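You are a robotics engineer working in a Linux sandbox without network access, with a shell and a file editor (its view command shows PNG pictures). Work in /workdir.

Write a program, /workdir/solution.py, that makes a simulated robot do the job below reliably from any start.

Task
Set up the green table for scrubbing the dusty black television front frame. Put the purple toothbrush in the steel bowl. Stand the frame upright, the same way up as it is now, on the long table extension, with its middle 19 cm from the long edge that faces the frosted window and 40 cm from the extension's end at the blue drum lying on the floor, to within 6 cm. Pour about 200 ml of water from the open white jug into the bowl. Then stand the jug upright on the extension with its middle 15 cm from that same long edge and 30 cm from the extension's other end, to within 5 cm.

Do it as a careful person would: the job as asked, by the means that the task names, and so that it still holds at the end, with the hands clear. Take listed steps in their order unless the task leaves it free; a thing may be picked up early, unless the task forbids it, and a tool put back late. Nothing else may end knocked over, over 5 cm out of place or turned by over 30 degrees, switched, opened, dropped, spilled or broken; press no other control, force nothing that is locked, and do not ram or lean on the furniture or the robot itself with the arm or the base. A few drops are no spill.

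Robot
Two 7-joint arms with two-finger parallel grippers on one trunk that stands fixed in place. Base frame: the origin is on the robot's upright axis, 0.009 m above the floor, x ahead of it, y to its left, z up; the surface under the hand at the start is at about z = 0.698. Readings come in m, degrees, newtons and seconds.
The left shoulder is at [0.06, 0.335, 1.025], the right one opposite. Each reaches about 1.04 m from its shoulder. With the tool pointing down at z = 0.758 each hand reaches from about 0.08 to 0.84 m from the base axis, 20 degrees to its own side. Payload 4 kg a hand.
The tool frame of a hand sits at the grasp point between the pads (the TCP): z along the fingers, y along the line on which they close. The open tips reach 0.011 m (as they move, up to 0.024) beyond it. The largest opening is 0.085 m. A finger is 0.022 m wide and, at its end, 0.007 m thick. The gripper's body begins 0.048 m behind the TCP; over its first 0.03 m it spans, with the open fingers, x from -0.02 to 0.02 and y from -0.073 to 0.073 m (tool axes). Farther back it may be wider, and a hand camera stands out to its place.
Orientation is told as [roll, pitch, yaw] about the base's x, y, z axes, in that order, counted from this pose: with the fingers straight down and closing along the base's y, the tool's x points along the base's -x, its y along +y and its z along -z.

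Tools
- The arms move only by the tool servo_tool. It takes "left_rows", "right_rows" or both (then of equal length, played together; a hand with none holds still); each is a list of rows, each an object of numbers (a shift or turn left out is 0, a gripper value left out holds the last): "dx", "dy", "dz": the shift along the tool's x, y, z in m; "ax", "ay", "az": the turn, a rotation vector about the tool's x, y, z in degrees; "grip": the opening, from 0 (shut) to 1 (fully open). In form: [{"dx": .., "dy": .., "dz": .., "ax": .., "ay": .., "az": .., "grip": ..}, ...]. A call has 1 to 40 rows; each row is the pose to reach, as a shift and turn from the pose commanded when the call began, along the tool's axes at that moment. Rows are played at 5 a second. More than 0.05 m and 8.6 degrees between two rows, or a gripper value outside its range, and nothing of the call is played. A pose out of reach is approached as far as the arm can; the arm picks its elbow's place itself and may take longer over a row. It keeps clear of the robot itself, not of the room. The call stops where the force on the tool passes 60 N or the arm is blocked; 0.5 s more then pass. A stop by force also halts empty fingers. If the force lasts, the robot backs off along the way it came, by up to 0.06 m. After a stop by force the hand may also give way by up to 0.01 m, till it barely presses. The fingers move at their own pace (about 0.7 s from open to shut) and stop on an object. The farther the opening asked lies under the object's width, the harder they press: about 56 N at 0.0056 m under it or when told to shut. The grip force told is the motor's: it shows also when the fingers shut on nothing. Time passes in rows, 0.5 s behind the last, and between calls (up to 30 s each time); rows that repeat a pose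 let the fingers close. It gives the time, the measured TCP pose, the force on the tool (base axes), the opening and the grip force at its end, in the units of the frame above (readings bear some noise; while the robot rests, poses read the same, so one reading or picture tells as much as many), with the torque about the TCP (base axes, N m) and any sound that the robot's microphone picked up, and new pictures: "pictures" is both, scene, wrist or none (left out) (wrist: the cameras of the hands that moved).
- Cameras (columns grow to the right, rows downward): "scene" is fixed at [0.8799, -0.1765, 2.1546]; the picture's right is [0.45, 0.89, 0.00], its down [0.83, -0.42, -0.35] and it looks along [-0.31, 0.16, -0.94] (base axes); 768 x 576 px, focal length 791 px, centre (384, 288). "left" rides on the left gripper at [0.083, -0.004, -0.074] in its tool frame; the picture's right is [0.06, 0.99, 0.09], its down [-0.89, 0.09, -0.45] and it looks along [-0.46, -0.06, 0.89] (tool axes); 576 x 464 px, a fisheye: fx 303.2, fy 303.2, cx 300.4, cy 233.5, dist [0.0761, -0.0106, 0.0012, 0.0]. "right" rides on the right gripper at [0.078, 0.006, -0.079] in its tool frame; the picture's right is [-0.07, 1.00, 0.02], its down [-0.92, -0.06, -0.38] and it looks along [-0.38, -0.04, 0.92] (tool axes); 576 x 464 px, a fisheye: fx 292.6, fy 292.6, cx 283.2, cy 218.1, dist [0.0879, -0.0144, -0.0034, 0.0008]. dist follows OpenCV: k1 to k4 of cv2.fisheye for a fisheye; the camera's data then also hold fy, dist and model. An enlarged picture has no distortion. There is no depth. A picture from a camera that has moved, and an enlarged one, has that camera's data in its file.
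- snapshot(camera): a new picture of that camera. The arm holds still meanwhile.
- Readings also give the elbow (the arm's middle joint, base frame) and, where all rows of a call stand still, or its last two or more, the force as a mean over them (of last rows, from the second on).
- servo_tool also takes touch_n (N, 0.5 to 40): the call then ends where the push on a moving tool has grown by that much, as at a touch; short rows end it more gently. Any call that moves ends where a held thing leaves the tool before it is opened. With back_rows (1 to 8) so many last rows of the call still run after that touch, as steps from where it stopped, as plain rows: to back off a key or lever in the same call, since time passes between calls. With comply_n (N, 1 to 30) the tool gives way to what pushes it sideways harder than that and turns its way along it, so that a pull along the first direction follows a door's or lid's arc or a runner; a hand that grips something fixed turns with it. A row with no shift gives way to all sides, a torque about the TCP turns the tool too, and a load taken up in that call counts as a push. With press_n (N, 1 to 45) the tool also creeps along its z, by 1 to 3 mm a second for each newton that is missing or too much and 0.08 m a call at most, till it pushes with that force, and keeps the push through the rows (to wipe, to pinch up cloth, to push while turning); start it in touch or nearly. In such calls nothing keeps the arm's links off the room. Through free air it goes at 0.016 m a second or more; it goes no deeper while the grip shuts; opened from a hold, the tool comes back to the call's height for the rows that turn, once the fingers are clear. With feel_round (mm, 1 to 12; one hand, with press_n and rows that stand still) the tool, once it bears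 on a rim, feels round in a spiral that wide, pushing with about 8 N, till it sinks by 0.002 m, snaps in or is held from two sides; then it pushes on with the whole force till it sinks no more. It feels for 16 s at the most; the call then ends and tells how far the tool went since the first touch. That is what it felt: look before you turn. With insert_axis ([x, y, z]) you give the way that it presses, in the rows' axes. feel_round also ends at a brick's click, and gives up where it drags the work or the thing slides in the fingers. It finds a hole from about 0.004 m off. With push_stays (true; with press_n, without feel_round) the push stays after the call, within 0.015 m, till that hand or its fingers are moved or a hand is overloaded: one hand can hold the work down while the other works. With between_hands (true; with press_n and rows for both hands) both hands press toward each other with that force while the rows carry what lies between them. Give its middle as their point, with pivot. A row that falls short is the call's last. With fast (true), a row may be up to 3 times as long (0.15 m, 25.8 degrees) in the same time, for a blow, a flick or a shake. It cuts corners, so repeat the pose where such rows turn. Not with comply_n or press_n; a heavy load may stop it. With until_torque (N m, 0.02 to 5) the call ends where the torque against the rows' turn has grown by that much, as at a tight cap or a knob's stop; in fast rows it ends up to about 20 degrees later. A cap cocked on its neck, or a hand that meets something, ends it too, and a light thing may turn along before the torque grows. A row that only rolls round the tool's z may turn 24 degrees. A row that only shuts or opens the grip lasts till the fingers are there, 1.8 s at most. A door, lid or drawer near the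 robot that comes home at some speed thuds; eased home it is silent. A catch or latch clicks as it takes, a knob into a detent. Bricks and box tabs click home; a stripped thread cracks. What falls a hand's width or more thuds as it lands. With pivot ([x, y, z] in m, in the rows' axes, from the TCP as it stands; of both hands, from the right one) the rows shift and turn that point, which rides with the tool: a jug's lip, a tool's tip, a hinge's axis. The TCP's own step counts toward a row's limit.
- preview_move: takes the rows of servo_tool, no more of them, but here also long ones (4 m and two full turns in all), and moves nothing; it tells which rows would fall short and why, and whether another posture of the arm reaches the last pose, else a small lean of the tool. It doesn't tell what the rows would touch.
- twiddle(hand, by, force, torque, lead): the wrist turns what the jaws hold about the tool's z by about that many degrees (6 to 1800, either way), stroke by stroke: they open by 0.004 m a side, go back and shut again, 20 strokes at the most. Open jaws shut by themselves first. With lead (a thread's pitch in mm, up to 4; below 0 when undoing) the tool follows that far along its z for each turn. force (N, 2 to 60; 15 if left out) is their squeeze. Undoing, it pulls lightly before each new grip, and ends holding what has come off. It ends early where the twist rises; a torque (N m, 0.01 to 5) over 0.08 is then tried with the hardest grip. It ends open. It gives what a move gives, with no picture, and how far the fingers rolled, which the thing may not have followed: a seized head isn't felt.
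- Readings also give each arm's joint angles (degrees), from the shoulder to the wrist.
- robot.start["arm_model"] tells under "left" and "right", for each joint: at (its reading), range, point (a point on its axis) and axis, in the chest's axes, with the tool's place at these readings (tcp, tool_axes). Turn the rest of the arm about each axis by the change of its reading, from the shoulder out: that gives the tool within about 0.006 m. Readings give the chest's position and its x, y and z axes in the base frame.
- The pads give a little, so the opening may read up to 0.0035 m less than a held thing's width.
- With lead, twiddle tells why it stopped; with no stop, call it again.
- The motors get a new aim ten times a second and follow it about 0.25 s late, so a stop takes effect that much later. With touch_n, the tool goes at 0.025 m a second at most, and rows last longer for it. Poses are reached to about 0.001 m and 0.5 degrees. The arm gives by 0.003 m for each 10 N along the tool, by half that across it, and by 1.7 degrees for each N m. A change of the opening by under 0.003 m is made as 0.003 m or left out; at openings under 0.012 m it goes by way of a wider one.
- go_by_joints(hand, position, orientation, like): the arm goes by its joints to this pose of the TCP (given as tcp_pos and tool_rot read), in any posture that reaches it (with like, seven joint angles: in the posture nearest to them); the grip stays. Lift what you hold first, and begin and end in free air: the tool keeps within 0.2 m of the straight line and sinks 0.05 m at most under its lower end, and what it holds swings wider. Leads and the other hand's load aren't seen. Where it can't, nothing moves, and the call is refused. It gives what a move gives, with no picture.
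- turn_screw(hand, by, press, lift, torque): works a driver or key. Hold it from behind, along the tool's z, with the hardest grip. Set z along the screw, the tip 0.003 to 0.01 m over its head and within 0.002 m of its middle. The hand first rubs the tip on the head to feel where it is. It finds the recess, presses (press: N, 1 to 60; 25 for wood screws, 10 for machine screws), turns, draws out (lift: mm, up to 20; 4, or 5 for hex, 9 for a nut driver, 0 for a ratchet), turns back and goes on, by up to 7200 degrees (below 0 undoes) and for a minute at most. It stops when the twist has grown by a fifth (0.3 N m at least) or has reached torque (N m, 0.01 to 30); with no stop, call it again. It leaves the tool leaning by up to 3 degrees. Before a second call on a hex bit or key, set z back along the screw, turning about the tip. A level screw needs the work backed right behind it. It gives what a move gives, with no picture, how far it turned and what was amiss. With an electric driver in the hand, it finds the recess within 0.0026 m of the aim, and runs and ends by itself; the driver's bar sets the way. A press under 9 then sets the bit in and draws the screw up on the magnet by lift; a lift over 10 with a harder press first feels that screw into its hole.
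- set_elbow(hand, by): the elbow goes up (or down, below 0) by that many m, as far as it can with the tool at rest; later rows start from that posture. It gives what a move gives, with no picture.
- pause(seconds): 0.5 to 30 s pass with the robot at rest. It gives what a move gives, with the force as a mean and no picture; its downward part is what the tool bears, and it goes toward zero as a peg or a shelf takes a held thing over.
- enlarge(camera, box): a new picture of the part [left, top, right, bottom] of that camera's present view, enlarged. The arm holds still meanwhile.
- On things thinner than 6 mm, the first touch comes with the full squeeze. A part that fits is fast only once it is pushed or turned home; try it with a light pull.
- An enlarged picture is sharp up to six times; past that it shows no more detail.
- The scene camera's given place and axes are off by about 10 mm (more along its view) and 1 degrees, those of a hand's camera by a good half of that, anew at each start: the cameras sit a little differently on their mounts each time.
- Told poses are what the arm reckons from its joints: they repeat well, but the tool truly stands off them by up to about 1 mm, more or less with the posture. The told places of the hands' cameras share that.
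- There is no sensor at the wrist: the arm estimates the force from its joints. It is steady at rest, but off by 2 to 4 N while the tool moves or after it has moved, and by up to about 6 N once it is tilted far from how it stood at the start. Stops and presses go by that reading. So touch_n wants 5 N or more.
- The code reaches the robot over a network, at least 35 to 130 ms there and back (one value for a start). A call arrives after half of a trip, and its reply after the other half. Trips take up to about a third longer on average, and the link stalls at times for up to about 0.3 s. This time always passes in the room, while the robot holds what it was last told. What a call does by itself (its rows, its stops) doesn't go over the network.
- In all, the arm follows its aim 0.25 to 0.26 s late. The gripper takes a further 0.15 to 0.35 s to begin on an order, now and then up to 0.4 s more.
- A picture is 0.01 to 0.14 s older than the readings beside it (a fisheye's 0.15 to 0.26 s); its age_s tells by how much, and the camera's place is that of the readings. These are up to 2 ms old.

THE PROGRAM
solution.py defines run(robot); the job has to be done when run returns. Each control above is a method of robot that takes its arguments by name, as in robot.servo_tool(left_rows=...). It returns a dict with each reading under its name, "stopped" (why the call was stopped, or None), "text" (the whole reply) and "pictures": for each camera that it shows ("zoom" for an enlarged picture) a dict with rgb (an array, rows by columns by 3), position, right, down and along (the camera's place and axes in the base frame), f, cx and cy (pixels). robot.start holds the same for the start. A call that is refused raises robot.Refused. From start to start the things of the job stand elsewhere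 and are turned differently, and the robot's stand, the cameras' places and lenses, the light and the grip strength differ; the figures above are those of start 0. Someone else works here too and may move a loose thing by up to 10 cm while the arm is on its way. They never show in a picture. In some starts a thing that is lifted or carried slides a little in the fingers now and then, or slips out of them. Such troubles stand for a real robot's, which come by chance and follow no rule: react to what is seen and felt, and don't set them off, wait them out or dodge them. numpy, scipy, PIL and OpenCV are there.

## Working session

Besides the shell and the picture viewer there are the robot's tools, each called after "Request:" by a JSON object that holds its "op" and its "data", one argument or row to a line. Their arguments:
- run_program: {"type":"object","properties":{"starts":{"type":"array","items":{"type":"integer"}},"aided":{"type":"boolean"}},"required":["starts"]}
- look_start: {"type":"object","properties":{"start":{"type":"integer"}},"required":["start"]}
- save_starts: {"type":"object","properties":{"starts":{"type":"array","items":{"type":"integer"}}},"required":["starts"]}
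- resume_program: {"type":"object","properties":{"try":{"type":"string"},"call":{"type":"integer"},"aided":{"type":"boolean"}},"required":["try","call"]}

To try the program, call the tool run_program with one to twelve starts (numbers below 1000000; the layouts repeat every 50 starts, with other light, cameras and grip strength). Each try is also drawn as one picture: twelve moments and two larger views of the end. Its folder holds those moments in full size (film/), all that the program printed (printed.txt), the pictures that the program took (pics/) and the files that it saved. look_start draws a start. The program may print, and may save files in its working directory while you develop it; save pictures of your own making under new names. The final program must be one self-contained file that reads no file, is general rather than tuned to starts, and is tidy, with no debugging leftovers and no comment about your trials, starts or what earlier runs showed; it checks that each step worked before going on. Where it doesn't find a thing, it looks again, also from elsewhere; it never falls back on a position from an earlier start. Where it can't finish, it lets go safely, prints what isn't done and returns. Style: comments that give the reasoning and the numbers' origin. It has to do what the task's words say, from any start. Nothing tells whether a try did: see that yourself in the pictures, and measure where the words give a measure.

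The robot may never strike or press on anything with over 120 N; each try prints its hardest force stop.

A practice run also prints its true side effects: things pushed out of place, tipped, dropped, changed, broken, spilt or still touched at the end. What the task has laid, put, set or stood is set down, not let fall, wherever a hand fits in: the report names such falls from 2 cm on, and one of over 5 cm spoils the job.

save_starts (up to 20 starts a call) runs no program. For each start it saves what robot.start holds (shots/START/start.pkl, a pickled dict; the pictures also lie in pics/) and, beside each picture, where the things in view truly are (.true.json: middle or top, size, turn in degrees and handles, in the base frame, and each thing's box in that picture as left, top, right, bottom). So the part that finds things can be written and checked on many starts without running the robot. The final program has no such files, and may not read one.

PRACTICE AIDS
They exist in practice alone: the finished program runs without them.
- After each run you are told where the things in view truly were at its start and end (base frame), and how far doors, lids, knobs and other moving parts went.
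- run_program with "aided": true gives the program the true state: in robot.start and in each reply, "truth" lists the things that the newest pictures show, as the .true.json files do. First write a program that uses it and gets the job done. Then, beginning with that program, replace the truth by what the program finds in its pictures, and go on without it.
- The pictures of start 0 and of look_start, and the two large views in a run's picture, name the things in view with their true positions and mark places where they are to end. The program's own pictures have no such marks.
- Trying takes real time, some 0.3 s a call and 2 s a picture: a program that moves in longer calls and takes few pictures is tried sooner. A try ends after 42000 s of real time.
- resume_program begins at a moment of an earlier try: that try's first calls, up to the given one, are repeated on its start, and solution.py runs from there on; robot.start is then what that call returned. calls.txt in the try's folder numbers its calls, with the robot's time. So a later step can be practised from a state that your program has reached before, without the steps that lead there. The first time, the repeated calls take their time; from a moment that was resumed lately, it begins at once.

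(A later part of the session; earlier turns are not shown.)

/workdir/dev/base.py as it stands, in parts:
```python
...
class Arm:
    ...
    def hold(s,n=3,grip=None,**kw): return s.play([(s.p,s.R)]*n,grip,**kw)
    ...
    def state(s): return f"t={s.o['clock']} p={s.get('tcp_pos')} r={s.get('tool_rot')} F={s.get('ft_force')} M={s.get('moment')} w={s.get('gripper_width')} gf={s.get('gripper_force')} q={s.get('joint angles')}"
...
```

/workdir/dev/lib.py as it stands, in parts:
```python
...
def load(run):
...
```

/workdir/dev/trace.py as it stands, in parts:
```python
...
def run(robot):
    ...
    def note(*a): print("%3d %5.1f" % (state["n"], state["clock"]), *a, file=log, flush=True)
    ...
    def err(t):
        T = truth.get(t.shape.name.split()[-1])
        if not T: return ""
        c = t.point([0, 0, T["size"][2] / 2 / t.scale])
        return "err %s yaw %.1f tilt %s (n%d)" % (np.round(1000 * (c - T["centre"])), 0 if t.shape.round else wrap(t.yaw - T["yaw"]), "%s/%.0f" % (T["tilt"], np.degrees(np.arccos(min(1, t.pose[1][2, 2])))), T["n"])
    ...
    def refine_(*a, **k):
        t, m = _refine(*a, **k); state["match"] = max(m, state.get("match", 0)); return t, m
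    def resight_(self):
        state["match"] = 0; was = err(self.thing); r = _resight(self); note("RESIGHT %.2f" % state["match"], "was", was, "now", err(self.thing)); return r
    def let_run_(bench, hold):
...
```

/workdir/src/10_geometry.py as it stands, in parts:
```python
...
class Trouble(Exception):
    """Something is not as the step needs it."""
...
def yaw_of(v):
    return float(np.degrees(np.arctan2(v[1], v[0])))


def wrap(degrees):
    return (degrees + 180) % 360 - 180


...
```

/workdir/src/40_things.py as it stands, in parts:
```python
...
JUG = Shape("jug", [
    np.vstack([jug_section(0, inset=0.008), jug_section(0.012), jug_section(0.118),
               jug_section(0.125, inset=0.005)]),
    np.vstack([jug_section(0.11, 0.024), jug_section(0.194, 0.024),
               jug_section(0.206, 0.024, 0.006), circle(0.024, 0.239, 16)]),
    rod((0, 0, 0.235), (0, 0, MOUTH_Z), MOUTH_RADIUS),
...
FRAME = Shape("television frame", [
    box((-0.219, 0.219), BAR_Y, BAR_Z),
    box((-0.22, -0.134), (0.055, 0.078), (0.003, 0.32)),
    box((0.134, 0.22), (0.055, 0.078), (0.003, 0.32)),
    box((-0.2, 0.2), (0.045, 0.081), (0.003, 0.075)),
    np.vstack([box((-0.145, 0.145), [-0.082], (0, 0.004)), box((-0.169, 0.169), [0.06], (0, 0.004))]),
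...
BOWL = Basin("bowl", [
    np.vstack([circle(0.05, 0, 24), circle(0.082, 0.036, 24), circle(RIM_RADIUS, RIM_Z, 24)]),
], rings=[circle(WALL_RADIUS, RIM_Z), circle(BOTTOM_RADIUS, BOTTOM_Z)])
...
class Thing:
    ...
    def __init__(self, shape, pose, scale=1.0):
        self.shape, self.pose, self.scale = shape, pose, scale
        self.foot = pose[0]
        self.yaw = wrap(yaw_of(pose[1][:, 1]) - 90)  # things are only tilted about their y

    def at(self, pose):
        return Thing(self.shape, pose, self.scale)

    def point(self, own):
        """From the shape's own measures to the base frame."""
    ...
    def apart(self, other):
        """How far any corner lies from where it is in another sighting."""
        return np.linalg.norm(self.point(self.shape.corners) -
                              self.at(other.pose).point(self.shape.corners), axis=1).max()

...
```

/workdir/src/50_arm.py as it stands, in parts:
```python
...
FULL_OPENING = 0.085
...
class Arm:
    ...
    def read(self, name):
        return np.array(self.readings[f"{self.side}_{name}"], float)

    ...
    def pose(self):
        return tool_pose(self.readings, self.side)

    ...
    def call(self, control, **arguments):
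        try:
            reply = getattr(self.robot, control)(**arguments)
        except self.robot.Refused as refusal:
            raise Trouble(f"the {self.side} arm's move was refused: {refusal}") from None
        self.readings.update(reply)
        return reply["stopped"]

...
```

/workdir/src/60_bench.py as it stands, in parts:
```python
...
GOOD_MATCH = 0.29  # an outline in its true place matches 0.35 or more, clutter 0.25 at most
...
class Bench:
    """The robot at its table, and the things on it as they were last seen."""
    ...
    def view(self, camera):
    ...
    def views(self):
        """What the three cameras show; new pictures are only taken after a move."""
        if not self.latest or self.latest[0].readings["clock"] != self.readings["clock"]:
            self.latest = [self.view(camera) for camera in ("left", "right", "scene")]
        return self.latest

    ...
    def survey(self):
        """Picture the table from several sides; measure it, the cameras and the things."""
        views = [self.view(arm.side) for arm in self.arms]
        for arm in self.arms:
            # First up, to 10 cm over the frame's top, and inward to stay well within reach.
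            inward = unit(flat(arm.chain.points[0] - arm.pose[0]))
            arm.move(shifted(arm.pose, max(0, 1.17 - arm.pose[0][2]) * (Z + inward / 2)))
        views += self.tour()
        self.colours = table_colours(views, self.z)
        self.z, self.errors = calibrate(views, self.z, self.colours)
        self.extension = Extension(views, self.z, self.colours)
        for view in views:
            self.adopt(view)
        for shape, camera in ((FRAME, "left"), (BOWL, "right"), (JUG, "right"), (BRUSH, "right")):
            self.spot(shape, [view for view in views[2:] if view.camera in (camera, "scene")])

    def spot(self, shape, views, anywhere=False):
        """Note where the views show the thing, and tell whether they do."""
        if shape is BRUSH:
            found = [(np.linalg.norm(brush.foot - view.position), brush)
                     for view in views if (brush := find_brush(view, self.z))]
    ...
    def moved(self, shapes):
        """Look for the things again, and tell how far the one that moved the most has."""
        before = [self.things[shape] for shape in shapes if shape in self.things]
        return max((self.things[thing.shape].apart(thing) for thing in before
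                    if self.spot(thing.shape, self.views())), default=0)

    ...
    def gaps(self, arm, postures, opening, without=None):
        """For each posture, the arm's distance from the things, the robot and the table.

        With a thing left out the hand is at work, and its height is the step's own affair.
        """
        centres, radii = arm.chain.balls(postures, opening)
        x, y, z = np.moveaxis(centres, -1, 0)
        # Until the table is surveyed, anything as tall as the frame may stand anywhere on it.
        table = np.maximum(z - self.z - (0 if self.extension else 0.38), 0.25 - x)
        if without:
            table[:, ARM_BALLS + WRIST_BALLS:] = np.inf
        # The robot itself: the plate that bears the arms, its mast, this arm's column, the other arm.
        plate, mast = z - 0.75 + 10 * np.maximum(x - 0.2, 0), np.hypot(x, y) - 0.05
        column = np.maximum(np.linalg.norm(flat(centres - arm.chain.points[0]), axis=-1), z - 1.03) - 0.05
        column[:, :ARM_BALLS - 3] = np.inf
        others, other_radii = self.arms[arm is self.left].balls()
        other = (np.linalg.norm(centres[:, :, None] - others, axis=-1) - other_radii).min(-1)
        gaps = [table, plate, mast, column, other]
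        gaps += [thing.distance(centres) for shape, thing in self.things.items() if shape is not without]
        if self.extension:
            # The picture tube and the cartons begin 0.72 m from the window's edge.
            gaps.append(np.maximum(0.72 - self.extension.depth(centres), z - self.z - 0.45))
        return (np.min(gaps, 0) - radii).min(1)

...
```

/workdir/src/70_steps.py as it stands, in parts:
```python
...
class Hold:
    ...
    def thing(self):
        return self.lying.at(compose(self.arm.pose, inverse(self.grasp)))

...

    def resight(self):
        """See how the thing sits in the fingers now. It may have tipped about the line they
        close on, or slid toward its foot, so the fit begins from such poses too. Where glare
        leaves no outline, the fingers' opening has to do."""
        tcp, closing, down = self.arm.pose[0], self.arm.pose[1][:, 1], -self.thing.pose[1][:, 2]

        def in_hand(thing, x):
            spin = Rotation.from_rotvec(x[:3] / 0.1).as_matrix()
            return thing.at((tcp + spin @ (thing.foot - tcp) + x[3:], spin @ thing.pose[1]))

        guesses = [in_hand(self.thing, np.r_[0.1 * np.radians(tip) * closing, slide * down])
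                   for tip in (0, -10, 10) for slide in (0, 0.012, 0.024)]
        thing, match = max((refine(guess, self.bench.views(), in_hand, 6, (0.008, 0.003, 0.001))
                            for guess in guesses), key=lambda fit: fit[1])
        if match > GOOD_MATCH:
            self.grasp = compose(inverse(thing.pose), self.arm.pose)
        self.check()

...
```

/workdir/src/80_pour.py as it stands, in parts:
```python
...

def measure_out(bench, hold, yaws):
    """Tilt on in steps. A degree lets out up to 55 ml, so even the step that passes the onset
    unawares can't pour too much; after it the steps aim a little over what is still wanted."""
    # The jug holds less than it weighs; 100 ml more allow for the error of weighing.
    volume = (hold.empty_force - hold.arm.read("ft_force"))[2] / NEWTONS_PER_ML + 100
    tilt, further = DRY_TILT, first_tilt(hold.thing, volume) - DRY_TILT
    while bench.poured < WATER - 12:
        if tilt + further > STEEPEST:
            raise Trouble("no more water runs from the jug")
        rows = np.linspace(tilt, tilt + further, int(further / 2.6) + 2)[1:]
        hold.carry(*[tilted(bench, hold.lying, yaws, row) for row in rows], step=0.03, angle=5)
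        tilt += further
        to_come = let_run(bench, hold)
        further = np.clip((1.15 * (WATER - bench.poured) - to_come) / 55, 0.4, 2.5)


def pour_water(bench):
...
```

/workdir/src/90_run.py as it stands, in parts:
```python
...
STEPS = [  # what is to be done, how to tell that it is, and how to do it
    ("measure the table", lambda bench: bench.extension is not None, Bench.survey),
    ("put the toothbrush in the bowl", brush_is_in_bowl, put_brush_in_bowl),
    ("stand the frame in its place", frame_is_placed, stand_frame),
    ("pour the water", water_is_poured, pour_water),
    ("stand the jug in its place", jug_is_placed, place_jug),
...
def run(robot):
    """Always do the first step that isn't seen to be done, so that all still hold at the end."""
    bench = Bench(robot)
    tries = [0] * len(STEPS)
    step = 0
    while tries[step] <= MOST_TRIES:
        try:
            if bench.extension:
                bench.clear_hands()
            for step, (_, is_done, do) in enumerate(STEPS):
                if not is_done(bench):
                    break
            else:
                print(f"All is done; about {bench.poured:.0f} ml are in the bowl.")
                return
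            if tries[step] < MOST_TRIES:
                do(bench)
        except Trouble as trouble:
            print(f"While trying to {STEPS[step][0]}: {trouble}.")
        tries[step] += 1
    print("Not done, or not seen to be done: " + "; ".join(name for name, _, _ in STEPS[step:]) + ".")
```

```bash
cd /workdir && cp -r src /tmp/src_before5 && python3 - <<'E'
import re
def sub(f,a,b):
    s=open(f).read(); assert s.count(a)==1,(f,a,s.count(a)); open(f,'w').write(s.replace(a,b))
sub('src/40_things.py','''        self.yaw = wrap(yaw_of(pose[1][:, 1]) - 90)  # things are only tilted about their y
''','''        self.yaw = wrap(yaw_of(pose[1][:, 1]) - 90)  # things are only tilted about their y

    @property
    def tilt(self):
        return np.degrees(np.arccos(np.clip(self.pose[1][2, 2], -1, 1)))
''')
sub('src/60_bench.py','''            self.spot(shape, [view for view in views[2:] if view.camera in (camera, "scene")])
''','''            self.spot(shape, [view for view in views[2:] if view.camera in (camera, "scene")])

    def is_surveyed(self):
        """The table is measured, and all that stands tall enough to be run into is found."""
        return all(shape in self.things for shape in (FRAME, BOWL, JUG))
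''')
sub('src/60_bench.py','(0 if self.extension else 0.38)','(0 if self.is_surveyed() else 0.38)')
sub('src/90_run.py','("measure the table", lambda bench: bench.extension is not None, Bench.survey)','("find the table and the things", Bench.is_surveyed, Bench.survey)')
sub('src/90_run.py','if bench.extension:','if bench.is_surveyed():')
sub('src/70_steps.py','''    def resight(self):
        """See how the thing sits in the fingers now. It may have tipped about the line they
        close on, or slid toward its foot, so the fit begins from such poses too. Where glare
        leaves no outline, the fingers' opening has to do."""''','''    def resight(self, least=0.0):
        """See how the thing sits in the fingers now, and heed a change of at least so much.

        It may have tipped about the line they close on, or slid toward its foot, so the fit
        begins from such poses too. Where glare leaves no outline, their opening has to do.
        """''')
sub('src/70_steps.py','''        if match > GOOD_MATCH:
            self.grasp''','''        if match > GOOD_MATCH and thing.apart(self.thing) > least:
            self.grasp''')
sub('src/80_pour.py','''def measure_out(bench, hold, yaws):''','''def look_for_slip(bench, hold):
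    """While nothing runs, see that the bowl is still there and by how many degrees the jug has
    tipped in the fingers. Under 2 cm at its corners a change is within the sighting's error."""
    before = hold.thing.tilt
    hold.resight(least=0.02)
    if bench.moved([BOWL]) > 0.02:
        raise Trouble("the bowl is no longer under the jug's mouth")
    return hold.thing.tilt - before


def measure_out(bench, hold, yaws):''')
sub('src/80_pour.py','''        to_come = let_run(bench, hold)
''','''        to_come = let_run(bench, hold)
        if not to_come:
            tilt += look_for_slip(bench, hold)
''')
sub('dev/trace.py','''    def resight_(self):
        state["match"] = 0; was = err(self.thing); r = _resight(self); note("RESIGHT %.2f" % state["match"], "was", was, "now", err(self.thing)); return r''',
'''    def resight_(self, **k):
        state["match"] = 0; t0 = self.thing; r = _resight(self, **k); note("RESIGHT %.2f apart %.3f" % (state["match"], state["fit"].apart(t0)), "was", err(t0), "fit", err(state["fit"])); return r''')
sub('dev/trace.py','''t, m = _refine(*a, **k); state["match"] = max(m, state.get("match", 0)); return t, m''','''t, m = _refine(*a, **k)
        if m > state.get("match", 0): state["match"], state["fit"] = m, t
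        return t, m''')
E
cat > dev/x_slip.py <<'E'


_let_run0 = let_run
def let_run(bench, hold, done=[]):
    if not done:
        done.append(1); arm = hold.arm
        row = lambda w: {"grip": float(w / FULL_OPENING)}
        if int(bench.robot.start["right_tcp_pos"][0] * 1e4) % 3:
            arm.call("servo_tool", right_rows=[row(arm.opening + 0.005)] * 2 + [row(0)] * 3); print("loosened")
    return _let_run0(bench, hold)
del STEPS[2:3]
E
./b dev/x_slip.py
python3 - <<'E'
import pickle
for s in range(30):
    d=pickle.load(open(f'/workdir/shots/{s}/start.pkl','rb')); print(s,int(d['right_tcp_pos'][0]*1e4)%3,end=' | ')
E
```

```text
1706 solution.py
0 1 | 1 0 | 2 2 | 3 1 | 4 1 | 5 0 | 6 2 | 7 1 | 8 0 | 9 1 | 10 0 | 11 1 | 12 0 | 13 0 | 14 1 | 15 0 | 16 0 | 17 1 | 18 2 | 19 2 | 20 0 | 21 1 | 22 0 | 23 2 | 24 0 | 25 2 | 26 0 | 27 1 | 28 2 | 29 0 | 
```

Request:
{"op": "run_program", "data": {
  "starts": [1,3,4,5,8,13,14,17],
  "aided": true
}}

```text
start 1: the program ran to its end; ended at 278 s after 176 calls; force stops 0; side effects: none; picture: runs/024_start1/film.png
truly, at the start (base frame, m): purple toothbrush middle [0.756, 0.082, 0.723], turned 27.0 degrees; wash bowl middle [0.619, -0.139, 0.76], turned -87.0 degrees; television front frame middle [0.736, 0.306, 0.88], turned -69.0 degrees; table extension top [0.443, -0.008, 0.715], turned -87.0 degrees; water jug middle [0.401, -0.155, 0.849], turned 5.0 degrees
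truly, at the end (base frame, m): purple toothbrush middle [0.603, -0.165, 0.776], turned 56.0 degrees; wash bowl middle [0.62, -0.138, 0.76], turned -88.0 degrees; television front frame middle [0.736, 0.306, 0.88], turned -69.0 degrees; table extension top [0.443, -0.008, 0.715], turned -87.0 degrees; water jug middle [0.42, -0.356, 0.849], turned -156.0 degrees
truly, parts that move: pliers handle turns from 0 (shut) to 32 (open) degrees: 0.1 at the start, 0.1 to 0.1 on the way, 0.1 at the end; television channel up key slides from 0 (shut) to 2 (open) mm: -0 at the start, -0 to -0 on the way, -0 at the end; television channel down key slides from 0 (shut) to 2 (open) mm: -0 at the start, -0 to -0 on the way, -0 at the end; television volume up key slides from 0 (shut) to 2 (open) mm: -0 at the start, -0 to -0 on the way, -0 at the end; television volume down key slides from 0 (shut) to 2 (open) mm: -0 at the start, -0 to -0 on the way, -0 at the end; television menu key slides from 0 (shut) to 2 (open) mm: -0 at the start, -0 to -0 on the way, -0 at the end
All is done; about 206 ml are in the bowl.

start 3: the program ran to its end; ended at 787 s after 432 calls; force stops 0; side effects: water jug tipped; spilled 133 ml or g; wash bowl was pushed out of place; something was spilt; wash bowl hangs over the edge; picture: runs/024_start3/film.png
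truly, at the start (base frame, m): purple toothbrush middle [0.822, 0.061, 0.732], turned 29.0 degrees; wash bowl middle [0.72, -0.136, 0.769], turned 87.0 degrees; television front frame middle [0.791, 0.283, 0.889], turned -66.0 degrees; table extension top [0.514, -0.044, 0.724], turned -84.0 degrees; water jug middle [0.417, -0.221, 0.858], turned -63.0 degrees
truly, at the end (base frame, m): purple toothbrush middle [1.063, -0.189, 0.784], turned -159.0 degrees; wash bowl middle [1.033, -0.206, 0.77], turned 85.0 degrees; television front frame middle [0.791, 0.283, 0.889], turned -66.0 degrees; table extension top [0.514, -0.044, 0.724], turned -84.0 degrees; water jug middle [0.349, -0.204, 0.783], turned -71.0 degrees
truly, parts that move: pliers handle turns from 0 (shut) to 32 (open) degrees: 0.1 at the start, 0.1 to 0.1 on the way, 0.1 at the end; television channel up key slides from 0 (shut) to 2 (open) mm: -0 at the start, -0 to -0 on the way, -0 at the end; television channel down key slides from 0 (shut) to 2 (open) mm: -0 at the start, -0 to -0 on the way, -0 at the end; television volume up key slides from 0 (shut) to 2 (open) mm: -0 at the start, -0 to -0 on the way, -0 at the end; television volume down key slides from 0 (shut) to 2 (open) mm: -0 at the start, -0 to -0 on the way, -0 at the end; television menu key slides from 0 (shut) to 2 (open) mm: -0 at the start, -0 to -0 on the way, -0 at the end
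loosened
While trying to pour the water: no more water runs from the jug.
While trying to put the toothbrush in the bowl: the bowl isn't found.
While trying to put the toothbrush in the bowl: the bowl isn't found.
While trying to put the toothbrush in the bowl: the bowl isn't found.
While trying to put the toothbrush in the bowl: the bowl isn't found.
While trying to put the toothbrush in the bowl: the bowl isn't found.
Not done, or not seen to be done: put the toothbrush in the bowl; pour the water; stand the jug in its place.

start 4: the program ran to its end; ended at 283 s after 149 calls; force stops 0; side effects: wash bowl was pushed out of place; picture: runs/024_start4/film.png
truly, at the start (base frame, m): purple toothbrush middle [0.745, -0.104, 0.731], turned 18.0 degrees; wash bowl middle [0.598, -0.293, 0.769], turned -106.0 degrees; television front frame middle [0.76, 0.124, 0.891], turned -77.0 degrees; table extension top [0.416, -0.145, 0.724], turned -96.0 degrees; water jug middle [0.348, -0.329, 0.86], turned -108.0 degrees
truly, at the end (base frame, m): purple toothbrush middle [0.765, -0.323, 0.783], turned -139.0 degrees; wash bowl middle [0.739, -0.345, 0.769], turned -42.0 degrees; television front frame middle [0.76, 0.124, 0.891], turned -77.0 degrees; table extension top [0.416, -0.145, 0.724], turned -96.0 degrees; water jug middle [0.332, -0.494, 0.86], turned -172.0 degrees
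truly, parts that move: pliers handle turns from 0 (shut) to 32 (open) degrees: 0.1 at the start, 0.1 to 0.1 on the way, 0.1 at the end; television channel up key slides from 0 (shut) to 2 (open) mm: -0 at the start, -0 to -0 on the way, -0 at the end; television channel down key slides from 0 (shut) to 2 (open) mm: -0 at the start, -0 to -0 on the way, -0 at the end; television volume up key slides from 0 (shut) to 2 (open) mm: -0 at the start, -0 to -0 on the way, -0 at the end; television volume down key slides from 0 (shut) to 2 (open) mm: -0 at the start, -0 to -0 on the way, -0 at the end; television menu key slides from 0 (shut) to 2 (open) mm: -0 at the start, -0 to -0 on the way, -0 at the end
loosened
All is done; about 369 ml are in the bowl.

start 5: the program ran to its end; ended at 282 s after 177 calls; force stops 0; side effects: none; picture: runs/024_start5/film.png
truly, at the start (base frame, m): purple toothbrush middle [0.766, -0.081, 0.72], turned 18.0 degrees; wash bowl middle [0.649, -0.295, 0.757], turned 177.0 degrees; television front frame middle [0.78, 0.144, 0.876], turned -77.0 degrees; table extension top [0.443, -0.122, 0.712], turned -96.0 degrees; water jug middle [0.328, -0.2, 0.846], turned 160.0 degrees
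truly, at the end (base frame, m): purple toothbrush middle [0.62, -0.303, 0.772], turned 17.0 degrees; wash bowl middle [0.651, -0.294, 0.757], turned 176.0 degrees; television front frame middle [0.78, 0.144, 0.876], turned -77.0 degrees; table extension top [0.443, -0.122, 0.712], turned -96.0 degrees; water jug middle [0.369, -0.466, 0.846], turned -169.0 degrees
truly, parts that move: pliers handle turns from 0 (shut) to 32 (open) degrees: 0.1 at the start, 0.1 to 0.1 on the way, 0.1 at the end; television channel up key slides from 0 (shut) to 2 (open) mm: -0 at the start, -0 to -0 on the way, -0 at the end; television channel down key slides from 0 (shut) to 2 (open) mm: -0 at the start, -0 to -0 on the way, -0 at the end; television volume up key slides from 0 (shut) to 2 (open) mm: -0 at the start, -0 to -0 on the way, -0 at the end; television volume down key slides from 0 (shut) to 2 (open) mm: -0 at the start, -0 to -0 on the way, -0 at the end; television menu key slides from 0 (shut) to 2 (open) mm: -0 at the start, -0 to -0 on the way, -0 at the end
All is done; about 229 ml are in the bowl.

start 8: the program ran to its end; ended at 306 s after 202 calls; force stops 0; side effects: none; picture: runs/024_start8/film.png
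truly, at the start (base frame, m): purple toothbrush middle [0.791, 0.03, 0.733], turned 28.0 degrees; wash bowl middle [0.687, -0.186, 0.771], turned 172.0 degrees; television front frame middle [0.766, 0.253, 0.89], turned -68.0 degrees; table extension top [0.479, -0.065, 0.726], turned -86.0 degrees; water jug middle [0.377, -0.224, 0.86], turned -22.0 degrees
truly, at the end (base frame, m): purple toothbrush middle [0.661, -0.196, 0.786], turned 26.0 degrees; wash bowl middle [0.691, -0.183, 0.771], turned 172.0 degrees; television front frame middle [0.766, 0.253, 0.89], turned -68.0 degrees; table extension top [0.479, -0.065, 0.726], turned -86.0 degrees; water jug middle [0.464, -0.412, 0.86], turned -170.0 degrees
truly, parts that move: pliers handle turns from 0 (shut) to 32 (open) degrees: 0.1 at the start, 0.1 to 0.1 on the way, 0.1 at the end; television channel up key slides from 0 (shut) to 2 (open) mm: -0 at the start, -0 to -0 on the way, -0 at the end; television channel down key slides from 0 (shut) to 2 (open) mm: -0 at the start, -0 to -0 on the way, -0 at the end; television volume up key slides from 0 (shut) to 2 (open) mm: -0 at the start, -0 to -0 on the way, -0 at the end; television volume down key slides from 0 (shut) to 2 (open) mm: -0 at the start, -0 to -0 on the way, -0 at the end; television menu key slides from 0 (shut) to 2 (open) mm: -0 at the start, -0 to -0 on the way, -0 at the end
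While trying to pour the water: the right arm stopped: stopped in row 18 (right hand): the held thing left the tool; the commanded pose is now the measured one.
All is done; about 207 ml are in the bowl.

start 13: the program ran to its end; ended at 273 s after 164 calls; force stops 0; side effects: none; picture: runs/024_start13/film.png
truly, at the start (base frame, m): purple toothbrush middle [0.776, -0.063, 0.737], turned 18.0 degrees; wash bowl middle [0.604, -0.264, 0.775], turned -96.0 degrees; television front frame middle [0.791, 0.165, 0.897], turned -77.0 degrees; table extension top [0.447, -0.104, 0.729], turned -96.0 degrees; water jug middle [0.379, -0.216, 0.866], turned -173.0 degrees
truly, at the end (base frame, m): purple toothbrush middle [0.577, -0.273, 0.791], turned 18.0 degrees; wash bowl middle [0.609, -0.263, 0.775], turned -95.0 degrees; television front frame middle [0.791, 0.165, 0.897], turned -77.0 degrees; table extension top [0.447, -0.104, 0.729], turned -96.0 degrees; water jug middle [0.368, -0.455, 0.866], turned -171.0 degrees
truly, parts that move: pliers handle turns from 0 (shut) to 32 (open) degrees: 0.1 at the start, 0.1 to 0.1 on the way, 0.1 at the end; television channel up key slides from 0 (shut) to 2 (open) mm: -0 at the start, -0 to -0 on the way, -0 at the end; television channel down key slides from 0 (shut) to 2 (open) mm: -0 at the start, -0 to -0 on the way, -0 at the end; television volume up key slides from 0 (shut) to 2 (open) mm: -0 at the start, -0 to -0 on the way, -0 at the end; television volume down key slides from 0 (shut) to 2 (open) mm: -0 at the start, -0 to -0 on the way, -0 at the end; television menu key slides from 0 (shut) to 2 (open) mm: -0 at the start, -0 to -0 on the way, -0 at the end
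All is done; about 234 ml are in the bowl.

start 14: the program ran to its end; ended at 264 s after 150 calls; force stops 0; side effects: wash bowl was pushed out of place; picture: runs/024_start14/film.png
truly, at the start (base frame, m): purple toothbrush middle [0.734, -0.077, 0.722], turned 18.0 degrees; wash bowl middle [0.569, -0.272, 0.758], turned -96.0 degrees; television front frame middle [0.748, 0.143, 0.876], turned -77.0 degrees; table extension top [0.418, -0.118, 0.714], turned -96.0 degrees; water jug middle [0.356, -0.208, 0.846], turned 172.0 degrees
truly, at the end (base frame, m): purple toothbrush middle [0.625, -0.284, 0.773], turned 78.0 degrees; wash bowl middle [0.63, -0.253, 0.758], turned -52.0 degrees; television front frame middle [0.748, 0.143, 0.876], turned -77.0 degrees; table extension top [0.418, -0.118, 0.714], turned -96.0 degrees; water jug middle [0.355, -0.449, 0.846], turned -164.0 degrees
truly, parts that move: pliers handle turns from 0 (shut) to 32 (open) degrees: 0.1 at the start, 0.1 to 0.1 on the way, 0.1 at the end; television channel up key slides from 0 (shut) to 1 (open) mm: -0 at the start, -0 to -0 on the way, -0 at the end; television channel down key slides from 0 (shut) to 1 (open) mm: -0 at the start, -0 to -0 on the way, -0 at the end; television volume up key slides from 0 (shut) to 1 (open) mm: -0 at the start, -0 to -0 on the way, -0 at the end; television volume down key slides from 0 (shut) to 1 (open) mm: -0 at the start, -0 to -0 on the way, -0 at the end; television menu key slides from 0 (shut) to 1 (open) mm: -0 at the start, -0 to -0 on the way, -0 at the end
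loosened
While trying to pour the water: the right arm stopped: stopped in row 21 (right hand): the held thing left the tool; the commanded pose is now the measured one.
All is done; about 474 ml are in the bowl.

start 17: the program ran to its end; ended at 344 s after 217 calls; force stops 0; side effects: wash bowl was pushed out of place; picture: runs/024_start17/film.png
truly, at the start (base frame, m): purple toothbrush middle [0.733, 0.025, 0.719], turned 24.0 degrees; wash bowl middle [0.564, -0.166, 0.756], turned 169.0 degrees; television front frame middle [0.722, 0.245, 0.873], turned -71.0 degrees; table extension top [0.422, -0.052, 0.711], turned -89.0 degrees; water jug middle [0.318, -0.263, 0.843], turned -49.0 degrees
truly, at the end (base frame, m): purple toothbrush middle [0.621, -0.17, 0.771], turned 48.0 degrees; wash bowl middle [0.64, -0.145, 0.756], turned -169.0 degrees; television front frame middle [0.722, 0.245, 0.873], turned -71.0 degrees; table extension top [0.422, -0.052, 0.711], turned -89.0 degrees; water jug middle [0.391, -0.387, 0.843], turned -157.0 degrees
truly, parts that move: pliers handle turns from 0 (shut) to 32 (open) degrees: 0.1 at the start, 0.1 to 0.1 on the way, 0.1 at the end; television channel up key slides from 0 (shut) to 1 (open) mm: -0 at the start, -0 to -0 on the way, -0 at the end; television channel down key slides from 0 (shut) to 1 (open) mm: -0 at the start, -0 to -0 on the way, -0 at the end; television volume up key slides from 0 (shut) to 1 (open) mm: -0 at the start, -0 to -0 on the way, -0 at the end; television volume down key slides from 0 (shut) to 1 (open) mm: -0 at the start, -0 to -0 on the way, -0 at the end; television menu key slides from 0 (shut) to 1 (open) mm: -0 at the start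, -0 to -0 on the way, -0 at the end
loosened
While trying to pour the water: the bowl is no longer under the jug's mouth.
All is done; about 219 ml are in the bowl.
```

```bash
cd /workdir; for s in 3 4 14 17; do echo == $s; n=$(grep -n "servo r 5 " runs/024_start$s/log.txt | grep "w 0.02" | head -3 | tail -1| cut -d: -f1); grep -E "RESIGHT|POURED|TROUBLE|SPOT bowl" runs/024_start$s/log.txt | awk '/RESIGHT/{f=1} f' | head -22 | cut -c1-170; done
```

```text
== 3
 86 173.2 RESIGHT 0.56 apart 0.003 was err [-1.  0.  0.] yaw -0.1 tilt 0/0 (n86) fit err [0. 2. 1.] yaw 0.4 tilt 0/0 (n86)
 90 178.0 SPOT bowl True m0.58 [ 0.724  -0.1329] 0.0 s0.997 err [0. 1. 0.] yaw 0.0 tilt 0/0 (n90) 0.3s
 90 178.0 RESIGHT 0.50 apart 0.004 was err [2. 2. 1.] yaw 1.2 tilt 0/0 (n90) fit err [2. 1. 5.] yaw 1.3 tilt 0/1 (n90)
 94 186.1 RESIGHT 0.43 apart 0.006 was err [5. 1. 1.] yaw 1.6 tilt 60/60 (n94) fit err [0. 1. 1.] yaw 1.3 tilt 60/60 (n94)
 94 186.1 SPOT bowl True m0.60 [ 0.724  -0.1332] 0.0 s0.994 err [0. 1. 0.] yaw 0.0 tilt 0/0 (n94) 0.2s
102 200.0 POURED 3 to come 1
107 205.1 POURED 3 to come 0
110 205.1 RESIGHT 0.14 apart 0.082 was err [-30.   8.  40.] yaw 6.8 tilt 44/100 (n110) fit err [-27.  11.  23.] yaw 25.6 tilt 44/83 (n110)
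110 205.1 SPOT bowl False m0.23 [ 0.724  -0.1332] 0.0 s0.994 err [-309.   73.   -1.] yaw 0.0 tilt 1/0 (n110) 0.1s
115 211.7 POURED 3 to come 0
118 211.7 RESIGHT 0.18 apart 0.079 was err [-28.   7.  41.] yaw 7.3 tilt 46/103 (n118) fit err [-8.  8. 21.] yaw -1.5 tilt 46/102 (n118)
118 211.7 SPOT bowl False m0.10 [ 0.724  -0.1332] 0.0 s0.994 err [-309.   73.   -1.] yaw 0.0 tilt 1/0 (n118) 0.1s
122 217.2 POURED 3 to come 0
125 217.2 RESIGHT 0.15 apart 0.053 was err [-27.   7.  43.] yaw 7.6 tilt 49/106 (n125) fit err [-7. -5. 25.] yaw 8.2 tilt 49/100 (n125)
125 217.2 SPOT bowl False m0.13 [ 0.724  -0.1332] 0.0 s0.994 err [-309.   73.   -1.] yaw 0.0 tilt 1/0 (n125) 0.1s
130 223.8 POURED 3 to come 0
133 223.8 RESIGHT 0.16 apart 0.088 was err [-25.   7.  44.] yaw 7.3 tilt 51/108 (n133) fit err [ 8. 21. 19.] yaw -10.7 tilt 51/105 (n133)
133 223.8 SPOT bowl False m0.09 [ 0.724  -0.1332] 0.0 s0.994 err [-309.   73.   -1.] yaw 0.0 tilt 1/0 (n133) 0.1s
138 230.4 POURED 3 to come 0
141 230.4 RESIGHT 0.16 apart 0.029 was err [-23.   6.  45.] yaw 8.1 tilt 53/110 (n141) fit err [-24.  -2.  60.] yaw 8.1 tilt 53/114 (n141)
141 230.4 SPOT bowl False m0.11 [ 0.724  -0.1332] 0.0 s0.994 err [-309.   73.   -1.] yaw 0.0 tilt 1/0 (n141) 0.1s
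146 237.1 POURED 3 to come 0
== 4
 92 177.8 RESIGHT 0.47 apart 0.001 was err [ 1.  1. -0.] yaw -1.0 tilt 0/0 (n92) fit err [1. 1. 1.] yaw -1.1 tilt 0/0 (n92)
 96 181.9 SPOT bowl True m0.59 [ 0.602  -0.2912] 0.0 s1.019 err [-0.  1.  0.] yaw 0.0 tilt 0/0 (n96) 0.3s
 96 181.9 RESIGHT 0.48 apart 0.006 was err [-0.  1.  1.] yaw -0.7 tilt 1/0 (n96) fit err [1. 2. 5.] yaw -0.2 tilt 1/1 (n96)
100 190.1 RESIGHT 0.46 apart 0.006 was err [5. 1. 0.] yaw -0.3 tilt 59/59 (n100) fit err [-1. -0.  2.] yaw -0.5 tilt 59/59 (n100)
100 190.1 SPOT bowl True m0.63 [ 0.602  -0.2913] 0.0 s1.017 err [-0.  1.  0.] yaw 0.0 tilt 0/0 (n100) 0.1s
108 204.8 POURED 369 to come 20
113 211.5 RESIGHT 0.27 apart 0.091 was err [-17.  -9. -21.] yaw 13.8 tilt 37/1 (n113) fit err [ 0.  3. -6.] yaw 11.7 tilt 37/25 (n113)
113 211.5 SPOT bowl False m0.19 [ 0.602  -0.2913] 0.0 s1.017 err [-137.   54.    0.] yaw 0.0 tilt 0/0 (n113) 0.1s
123 232.5 SPOT bowl False m0.17 [ 0.602  -0.2913] 0.0 s1.017 err [-137.   54.    0.] yaw 0.0 tilt 0/0 (n123) 0.2s
146 280.9 SPOT bowl True m0.52 [ 0.7377 -0.3435] 0.0 s1.014 err [-1.  2.  0.] yaw 0.0 tilt 0/0 (n146) 1.7s
== 14
 94 175.1 RESIGHT 0.44 apart 0.033 was err [-0.  8. 12.] yaw 1.8 tilt 8/0 (n94) fit err [-1. -0. -1.] yaw 2.6 tilt 8/7 (n94)
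 98 180.6 SPOT bowl True m0.54 [ 0.5713 -0.2734] 0.0 s0.984 err [ 1. -1. -1.] yaw 0.0 tilt 0/0 (n98) 0.3s
 98 180.6 RESIGHT 0.43 apart 0.019 was err [-1.  3.  1.] yaw 0.2 tilt 5/0 (n98) fit err [ 1. -2. -1.] yaw -0.7 tilt 5/5 (n98)
102 188.7 RESIGHT 0.48 apart 0.005 was err [-1. -2. -0.] yaw -1.2 tilt 59/59 (n102) fit err [-1. -1.  0.] yaw 0.4 tilt 59/59 (n102)
102 188.7 SPOT bowl True m0.55 [ 0.571  -0.2732] 0.0 s0.977 err [ 1. -1. -1.] yaw 0.0 tilt 0/0 (n102) 0.1s
110 201.9 POURED 32 to come 2
117 208.9 POURED 474 to come 27
118 214.0 TROUBLE the right arm stopped: stopped in row 21 (right hand): the held thing left the tool; the commanded pose is now the measured one
127 225.8 SPOT bowl True m0.56 [ 0.6317 -0.2548] 0.0 s0.980 err [ 2. -2. -1.] yaw 0.0 tilt 0/0 (n127) 0.2s
135 235.7 SPOT bowl True m0.59 [ 0.6313 -0.2543] 0.0 s0.982 err [ 1. -1. -1.] yaw 0.0 tilt 0/0 (n135) 0.1s
150 263.5 SPOT bowl True m0.54 [ 0.6314 -0.2547] 0.0 s0.980 err [ 1. -2. -1.] yaw 0.0 tilt 0/0 (n150) 0.2s
== 17
 94 174.4 RESIGHT 0.48 apart 0.003 was err [-0. -0. -1.] yaw 1.1 tilt 0/0 (n94) fit err [ 2.  0. -1.] yaw 1.5 tilt 0/0 (n94)
 98 179.3 SPOT bowl True m0.54 [ 0.5667 -0.1637] 0.0 s0.982 err [-0.  1. -2.] yaw 0.0 tilt 0/0 (n98) 0.2s
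 98 179.3 RESIGHT 0.50 apart 0.002 was err [ 1.  1. -0.] yaw 1.0 tilt 1/1 (n98) fit err [ 1.  1. -1.] yaw -0.0 tilt 1/0 (n98)
102 187.1 RESIGHT 0.42 apart 0.004 was err [-0. -1. -2.] yaw 1.1 tilt 60/59 (n102) fit err [ 0.  1. -3.] yaw 0.8 tilt 60/59 (n102)
102 187.1 SPOT bowl True m0.53 [ 0.5673 -0.163 ] 0.0 s0.972 err [ 0.  2. -2.] yaw 0.0 tilt 0/0 (n102) 0.2s
108 199.3 POURED 0 to come 0
111 199.3 RESIGHT 0.21 apart 0.107 was err [-24. -14.  20.] yaw 20.9 tilt 60/94 (n111) fit err [-0.  2. 25.] yaw -4.4 tilt 60/111 (n111)
111 199.3 SPOT bowl True m0.51 [ 0.6402 -0.1428] 0.0 s0.978 err [ 0.  2. -2.] yaw 0.0 tilt 0/0 (n111) 0.1s
111 199.3 TROUBLE the bowl is no longer under the jug's mouth
123 225.9 SPOT bowl True m0.55 [ 0.6402 -0.1438] 0.0 s0.978 err [ 0.  1. -2.] yaw 0.0 tilt 0/0 (n123) 0.2s
131 238.3 SPOT bowl True m0.50 [ 0.6397 -0.1434] 0.0 s0.973 err [-0.  2. -2.] yaw 0.0 tilt 0/0 (n131) 0.0s
138 247.2 RESIGHT 0.50 apart 0.003 was err [ 1.  2. -1.] yaw -1.3 tilt 1/0 (n138) fit err [1. 1. 1.] yaw 0.0 tilt 1/0 (n138)
142 250.5 SPOT bowl True m0.54 [ 0.6405 -0.1429] 0.0 s0.980 err [ 0.  2. -2.] yaw 0.0 tilt 0/0 (n142) 0.2s
142 250.5 RESIGHT 0.50 apart 0.001 was err [1. 0. 1.] yaw 0.0 tilt 0/1 (n142) fit err [1. 1. 1.] yaw 0.0 tilt 0/1 (n142)
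146 258.0 RESIGHT 0.42 apart 0.004 was err [ 3. -0. -0.] yaw 1.1 tilt 60/59 (n146) fit err [ 2.  1. -1.] yaw 0.8 tilt 60/59 (n146)
146 258.0 SPOT bowl True m0.54 [ 0.642  -0.1412] 0.0 s0.967 err [ 2.  4. -2.] yaw 0.0 tilt 0/0 (n146) 0.1s
153 269.0 POURED 0 to come 0
156 269.0 RESIGHT 0.37 apart 0.006 was err [-1.  1.  0.] yaw 179.3 tilt 97/97 (n156) fit err [ 1.  0. -2.] yaw -179.9 tilt 97/96 (n156)
156 269.0 SPOT bowl True m0.55 [ 0.6412 -0.1416] 0.0 s0.961 err [ 1.  3. -2.] yaw 0.0 tilt 0/0 (n156) 0.1s
160 274.4 POURED 0 to come 0
163 274.4 RESIGHT 0.38 apart 0.007 was err [-0.  1.  1.] yaw 175.7 tilt 98/98 (n163) fit err [ 1.  0. -2.] yaw 176.6 tilt 98/97 (n163)
163 274.4 SPOT bowl True m0.55 [ 0.6401 -0.1428] 0.0 s0.970 err [ 0.  2. -2.] yaw 0.0 tilt 0/0 (n163) 0.1s
```

```bash
cd /workdir && for s in 5 13; do echo == $s; grep -E "RESIGHT|POURED|TROUBLE|SPOT bowl" runs/024_start$s/log.txt | awk '/RESIGHT/{f=1} f' | head -28 | cut -c1-150; done; grep -B8 -A5 "TROUBLE" runs/024_start8/log.txt | cut -c1-170
```

```text
== 5
 92 172.9 RESIGHT 0.50 apart 0.003 was err [-0.  1.  1.] yaw -0.6 tilt 0/0 (n92) fit err [-0.  1.  3.] yaw -1.3 tilt 0/0 (n92)
 96 179.0 SPOT bowl True m0.54 [ 0.6498 -0.2937] 0.0 s1.002 err [-1.  0.  0.] yaw 0.0 tilt 0/0 (n96) 0.3s
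 96 179.0 RESIGHT 0.48 apart 0.002 was err [-1.  1.  3.] yaw -1.1 tilt 0/1 (n96) fit err [-1.  1.  3.] yaw -1.8 tilt 0/1 (n96)
100 187.2 RESIGHT 0.42 apart 0.009 was err [ 3. -0.  1.] yaw -3.2 tilt 60/59 (n100) fit err [0. 1. 5.] yaw -3.5 tilt 60/61 (n100)
100 187.2 SPOT bowl True m0.56 [ 0.6492 -0.2945] 0.0 s0.997 err [-2. -1.  0.] yaw 0.0 tilt 0/0 (n100) 0.2s
105 197.4 POURED 0 to come 0
108 197.4 RESIGHT 0.35 apart 0.012 was err [3. 0. 4.] yaw -158.8 tilt 94/96 (n108) fit err [ 3. -2. -1.] yaw -158.6 tilt 94/93 (n108)
108 197.4 SPOT bowl True m0.54 [ 0.6504 -0.295 ] 0.0 s0.992 err [-1. -1.  0.] yaw 0.0 tilt 0/0 (n108) 0.2s
113 204.2 POURED 0 to come 0
116 204.2 RESIGHT 0.35 apart 0.015 was err [3. 1. 4.] yaw -164.8 tilt 96/97 (n116) fit err [ 3. -2. -2.] yaw -164.5 tilt 96/94 (n116)
116 204.2 SPOT bowl True m0.53 [ 0.6504 -0.2946] 0.0 s0.992 err [-1. -1.  0.] yaw 0.0 tilt 0/0 (n116) 0.1s
123 213.4 POURED 0 to come 0
126 213.4 RESIGHT 0.35 apart 0.014 was err [4. 1. 4.] yaw -171.4 tilt 98/100 (n126) fit err [-0.  2.  3.] yaw -170.1 tilt 98/96 (n126)
126 213.4 SPOT bowl True m0.53 [ 0.6506 -0.2947] 0.0 s0.991 err [-0. -1.  0.] yaw 0.0 tilt 0/0 (n126) 0.2s
130 219.5 POURED 0 to come 0
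133 219.5 RESIGHT 0.35 apart 0.014 was err [3. 0. 4.] yaw -172.9 tilt 101/103 (n133) fit err [-1.  1.  4.] yaw -171.8 tilt 101/99 (n133)
133 219.5 SPOT bowl True m0.52 [ 0.6509 -0.2948] 0.0 s0.989 err [-0. -1.  0.] yaw 0.0 tilt 0/0 (n133) 0.2s
137 225.9 POURED 0 to come 0
140 225.9 RESIGHT 0.34 apart 0.014 was err [3. 1. 4.] yaw -173.9 tilt 103/105 (n140) fit err [-1.  1.  3.] yaw -172.7 tilt 103/101 (n140)
140 225.9 SPOT bowl True m0.51 [ 0.6512 -0.2951] 0.0 s0.988 err [ 0. -1.  0.] yaw 0.0 tilt 0/0 (n140) 0.2s
147 234.9 POURED 57 to come 17
154 242.4 POURED 167 to come 23
161 249.8 POURED 229 to come 11
166 258.9 RESIGHT 0.46 apart 0.010 was err [-5. -1.  2.] yaw -1.8 tilt 2/0 (n166) fit err [-1.  1.  3.] yaw -2.2 tilt 2/2 (n166)
166 258.9 SPOT bowl True m0.50 [ 0.6499 -0.2936] 0.0 s1.001 err [-1.  0.  0.] yaw 0.0 tilt 0/0 (n166) 0.1s
177 281.8 SPOT bowl True m0.50 [ 0.6504 -0.2951] 0.0 s0.995 err [-1. -1.  0.] yaw 0.0 tilt 0/0 (n177) 0.3s
== 13
 93 178.8 RESIGHT 0.53 apart 0.002 was err [ 0. -1.  1.] yaw 0.5 tilt 1/1 (n93) fit err [0. 0. 0.] yaw 0.4 tilt 1/0 (n93)
 97 183.6 SPOT bowl True m0.50 [ 0.6079 -0.2612] 0.0 s1.017 err [-1.  2.  1.] yaw 0.0 tilt 0/0 (n97) 0.3s
 97 183.6 RESIGHT 0.49 apart 0.002 was err [-1.  2.  0.] yaw 0.4 tilt 1/0 (n97) fit err [-0.  1.  1.] yaw -0.3 tilt 1/1 (n97)
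101 192.1 RESIGHT 0.45 apart 0.003 was err [ 1.  0. -0.] yaw 0.8 tilt 60/60 (n101) fit err [0. 0. 1.] yaw 1.3 tilt 60/60 (n101)
101 192.1 SPOT bowl True m0.53 [ 0.6081 -0.2619] 0.0 s1.013 err [-1.  1.  1.] yaw 0.0 tilt 0/0 (n101) 0.1s
108 204.1 POURED 0 to come 0
111 204.1 RESIGHT 0.40 apart 0.007 was err [ 1. -0.  1.] yaw 173.2 tilt 96/96 (n111) fit err [ 1. -0. -1.] yaw 173.0 tilt 96/95 (n111)
111 204.1 SPOT bowl True m0.48 [ 0.608  -0.2626] 0.0 s1.009 err [-1.  0.  1.] yaw 0.0 tilt 0/0 (n111) 0.1s
118 213.0 POURED 19 to come 4
123 218.4 POURED 19 to come 0
126 218.4 RESIGHT 0.38 apart 0.005 was err [0. 1. 2.] yaw 177.1 tilt 100/101 (n126) fit err [1. 1. 1.] yaw 176.4 tilt 100/100 (n126)
126 218.4 SPOT bowl True m0.47 [ 0.6079 -0.2624] 0.0 s1.009 err [-1.  1.  1.] yaw 0.0 tilt 0/0 (n126) 0.1s
133 227.4 POURED 117 to come 24
140 234.8 POURED 173 to come 6
147 242.5 POURED 234 to come 6
152 250.3 RESIGHT 0.49 apart 0.007 was err [-1. -1. -0.] yaw 0.1 tilt 0/1 (n152) fit err [-0.  1.  1.] yaw -0.5 tilt 0/1 (n152)
152 250.3 SPOT bowl True m0.45 [ 0.6089 -0.261 ] 0.0 s1.024 err [-0.  2.  1.] yaw 0.0 tilt 0/0 (n152) 0.2s
164 272.7 SPOT bowl True m0.46 [ 0.6076 -0.264 ] 0.0 s1.007 err [-1. -1.  1.] yaw 0.0 tilt 0/0 (n164) 0.2s
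 68 129.0 SPOT bowl True m0.45 [ 0.6898 -0.1782] 0.0 s0.991 err [-1.  5.  2.] yaw 0.0 tilt 0/0 (n68) 0.1s
 68 129.0 SPOT television frame True m0.42 [0.7636 0.2592] -67.3 s0.994 err [-2.  6.  3.] yaw 0.7 tilt 0/0 (n68) 0.9s
 69 131.9 servo r 3 [0.3782, -0.2218, 1.0773] F [-0.9, -0.7, -0.8] w 0.0852 0.0 [ -43   33 -100   96   33   90  121] 
 70 133.7 servo r 6 [0.3781, -0.2224, 0.9876] F [0.0, 0.8, 1.1] w 0.0852 0.0 [-40  38 -93 108  39  78 116] 
 71 136.3 servo r 3 [0.3782, -0.2234, 0.9894] F [-1.2, -3.3, 7.2] w 0.0416 56.6 [-38  37 -92 107  39  79 116] 
 72 138.1 servo r 6 [0.378, -0.223, 1.0126] F [-1.7, -0.2, -9.4] w 0.0416 56.6 [-41  37 -95 105  37  81 118] 
 72 138.1 WAY 0.31 right [-41.  37. -95. 105.  37.  81. 118.]
 73 142.5 servo r 26 [0.4099, -0.2174, 1.0202] F [-1.4, -0.3, -1.6] w 0.0 33.8 [-32  24 -70  98  22  75  62] STOP stopped in row 18 (right hand): the held thing left the 
 73 142.5 TROUBLE the right arm stopped: stopped in row 18 (right hand): the held thing left the tool; the commanded pose is now the measured one
 74 144.7 servo r 3 [0.4099, -0.2175, 1.0192] F [-1.4, 0.1, -1.6] w 0.0852 0.1 [-32  24 -69  98  22  74  62] 
 75 146.6 servo r 7 [0.4111, -0.2176, 1.1107] F [0.0, 0.1, 0.0] w 0.0852 0.1 [-34  20 -71  84  18  90  67] 
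 76 147.6 go_by l 0 [0.3938, 0.6085, 1.22] F [-1.0, -1.3, 0.0] w 0.0852 0.1 [-38  15   3  57  -1 103   1] 
 77 150.0 go_by r 0 [0.4599, -0.4136, 1.1469] F [-0.7, -0.6, 0.2] w 0.0852 0.1 [-38  18 -37  71   9  96  33] 
 78 152.4 go_by r 0 [0.3939, -0.6083, 1.22] F [-0.5, 0.2, -1.2] w 0.0852 0.1 [-41  15  -2  57   0 103   0] 
```

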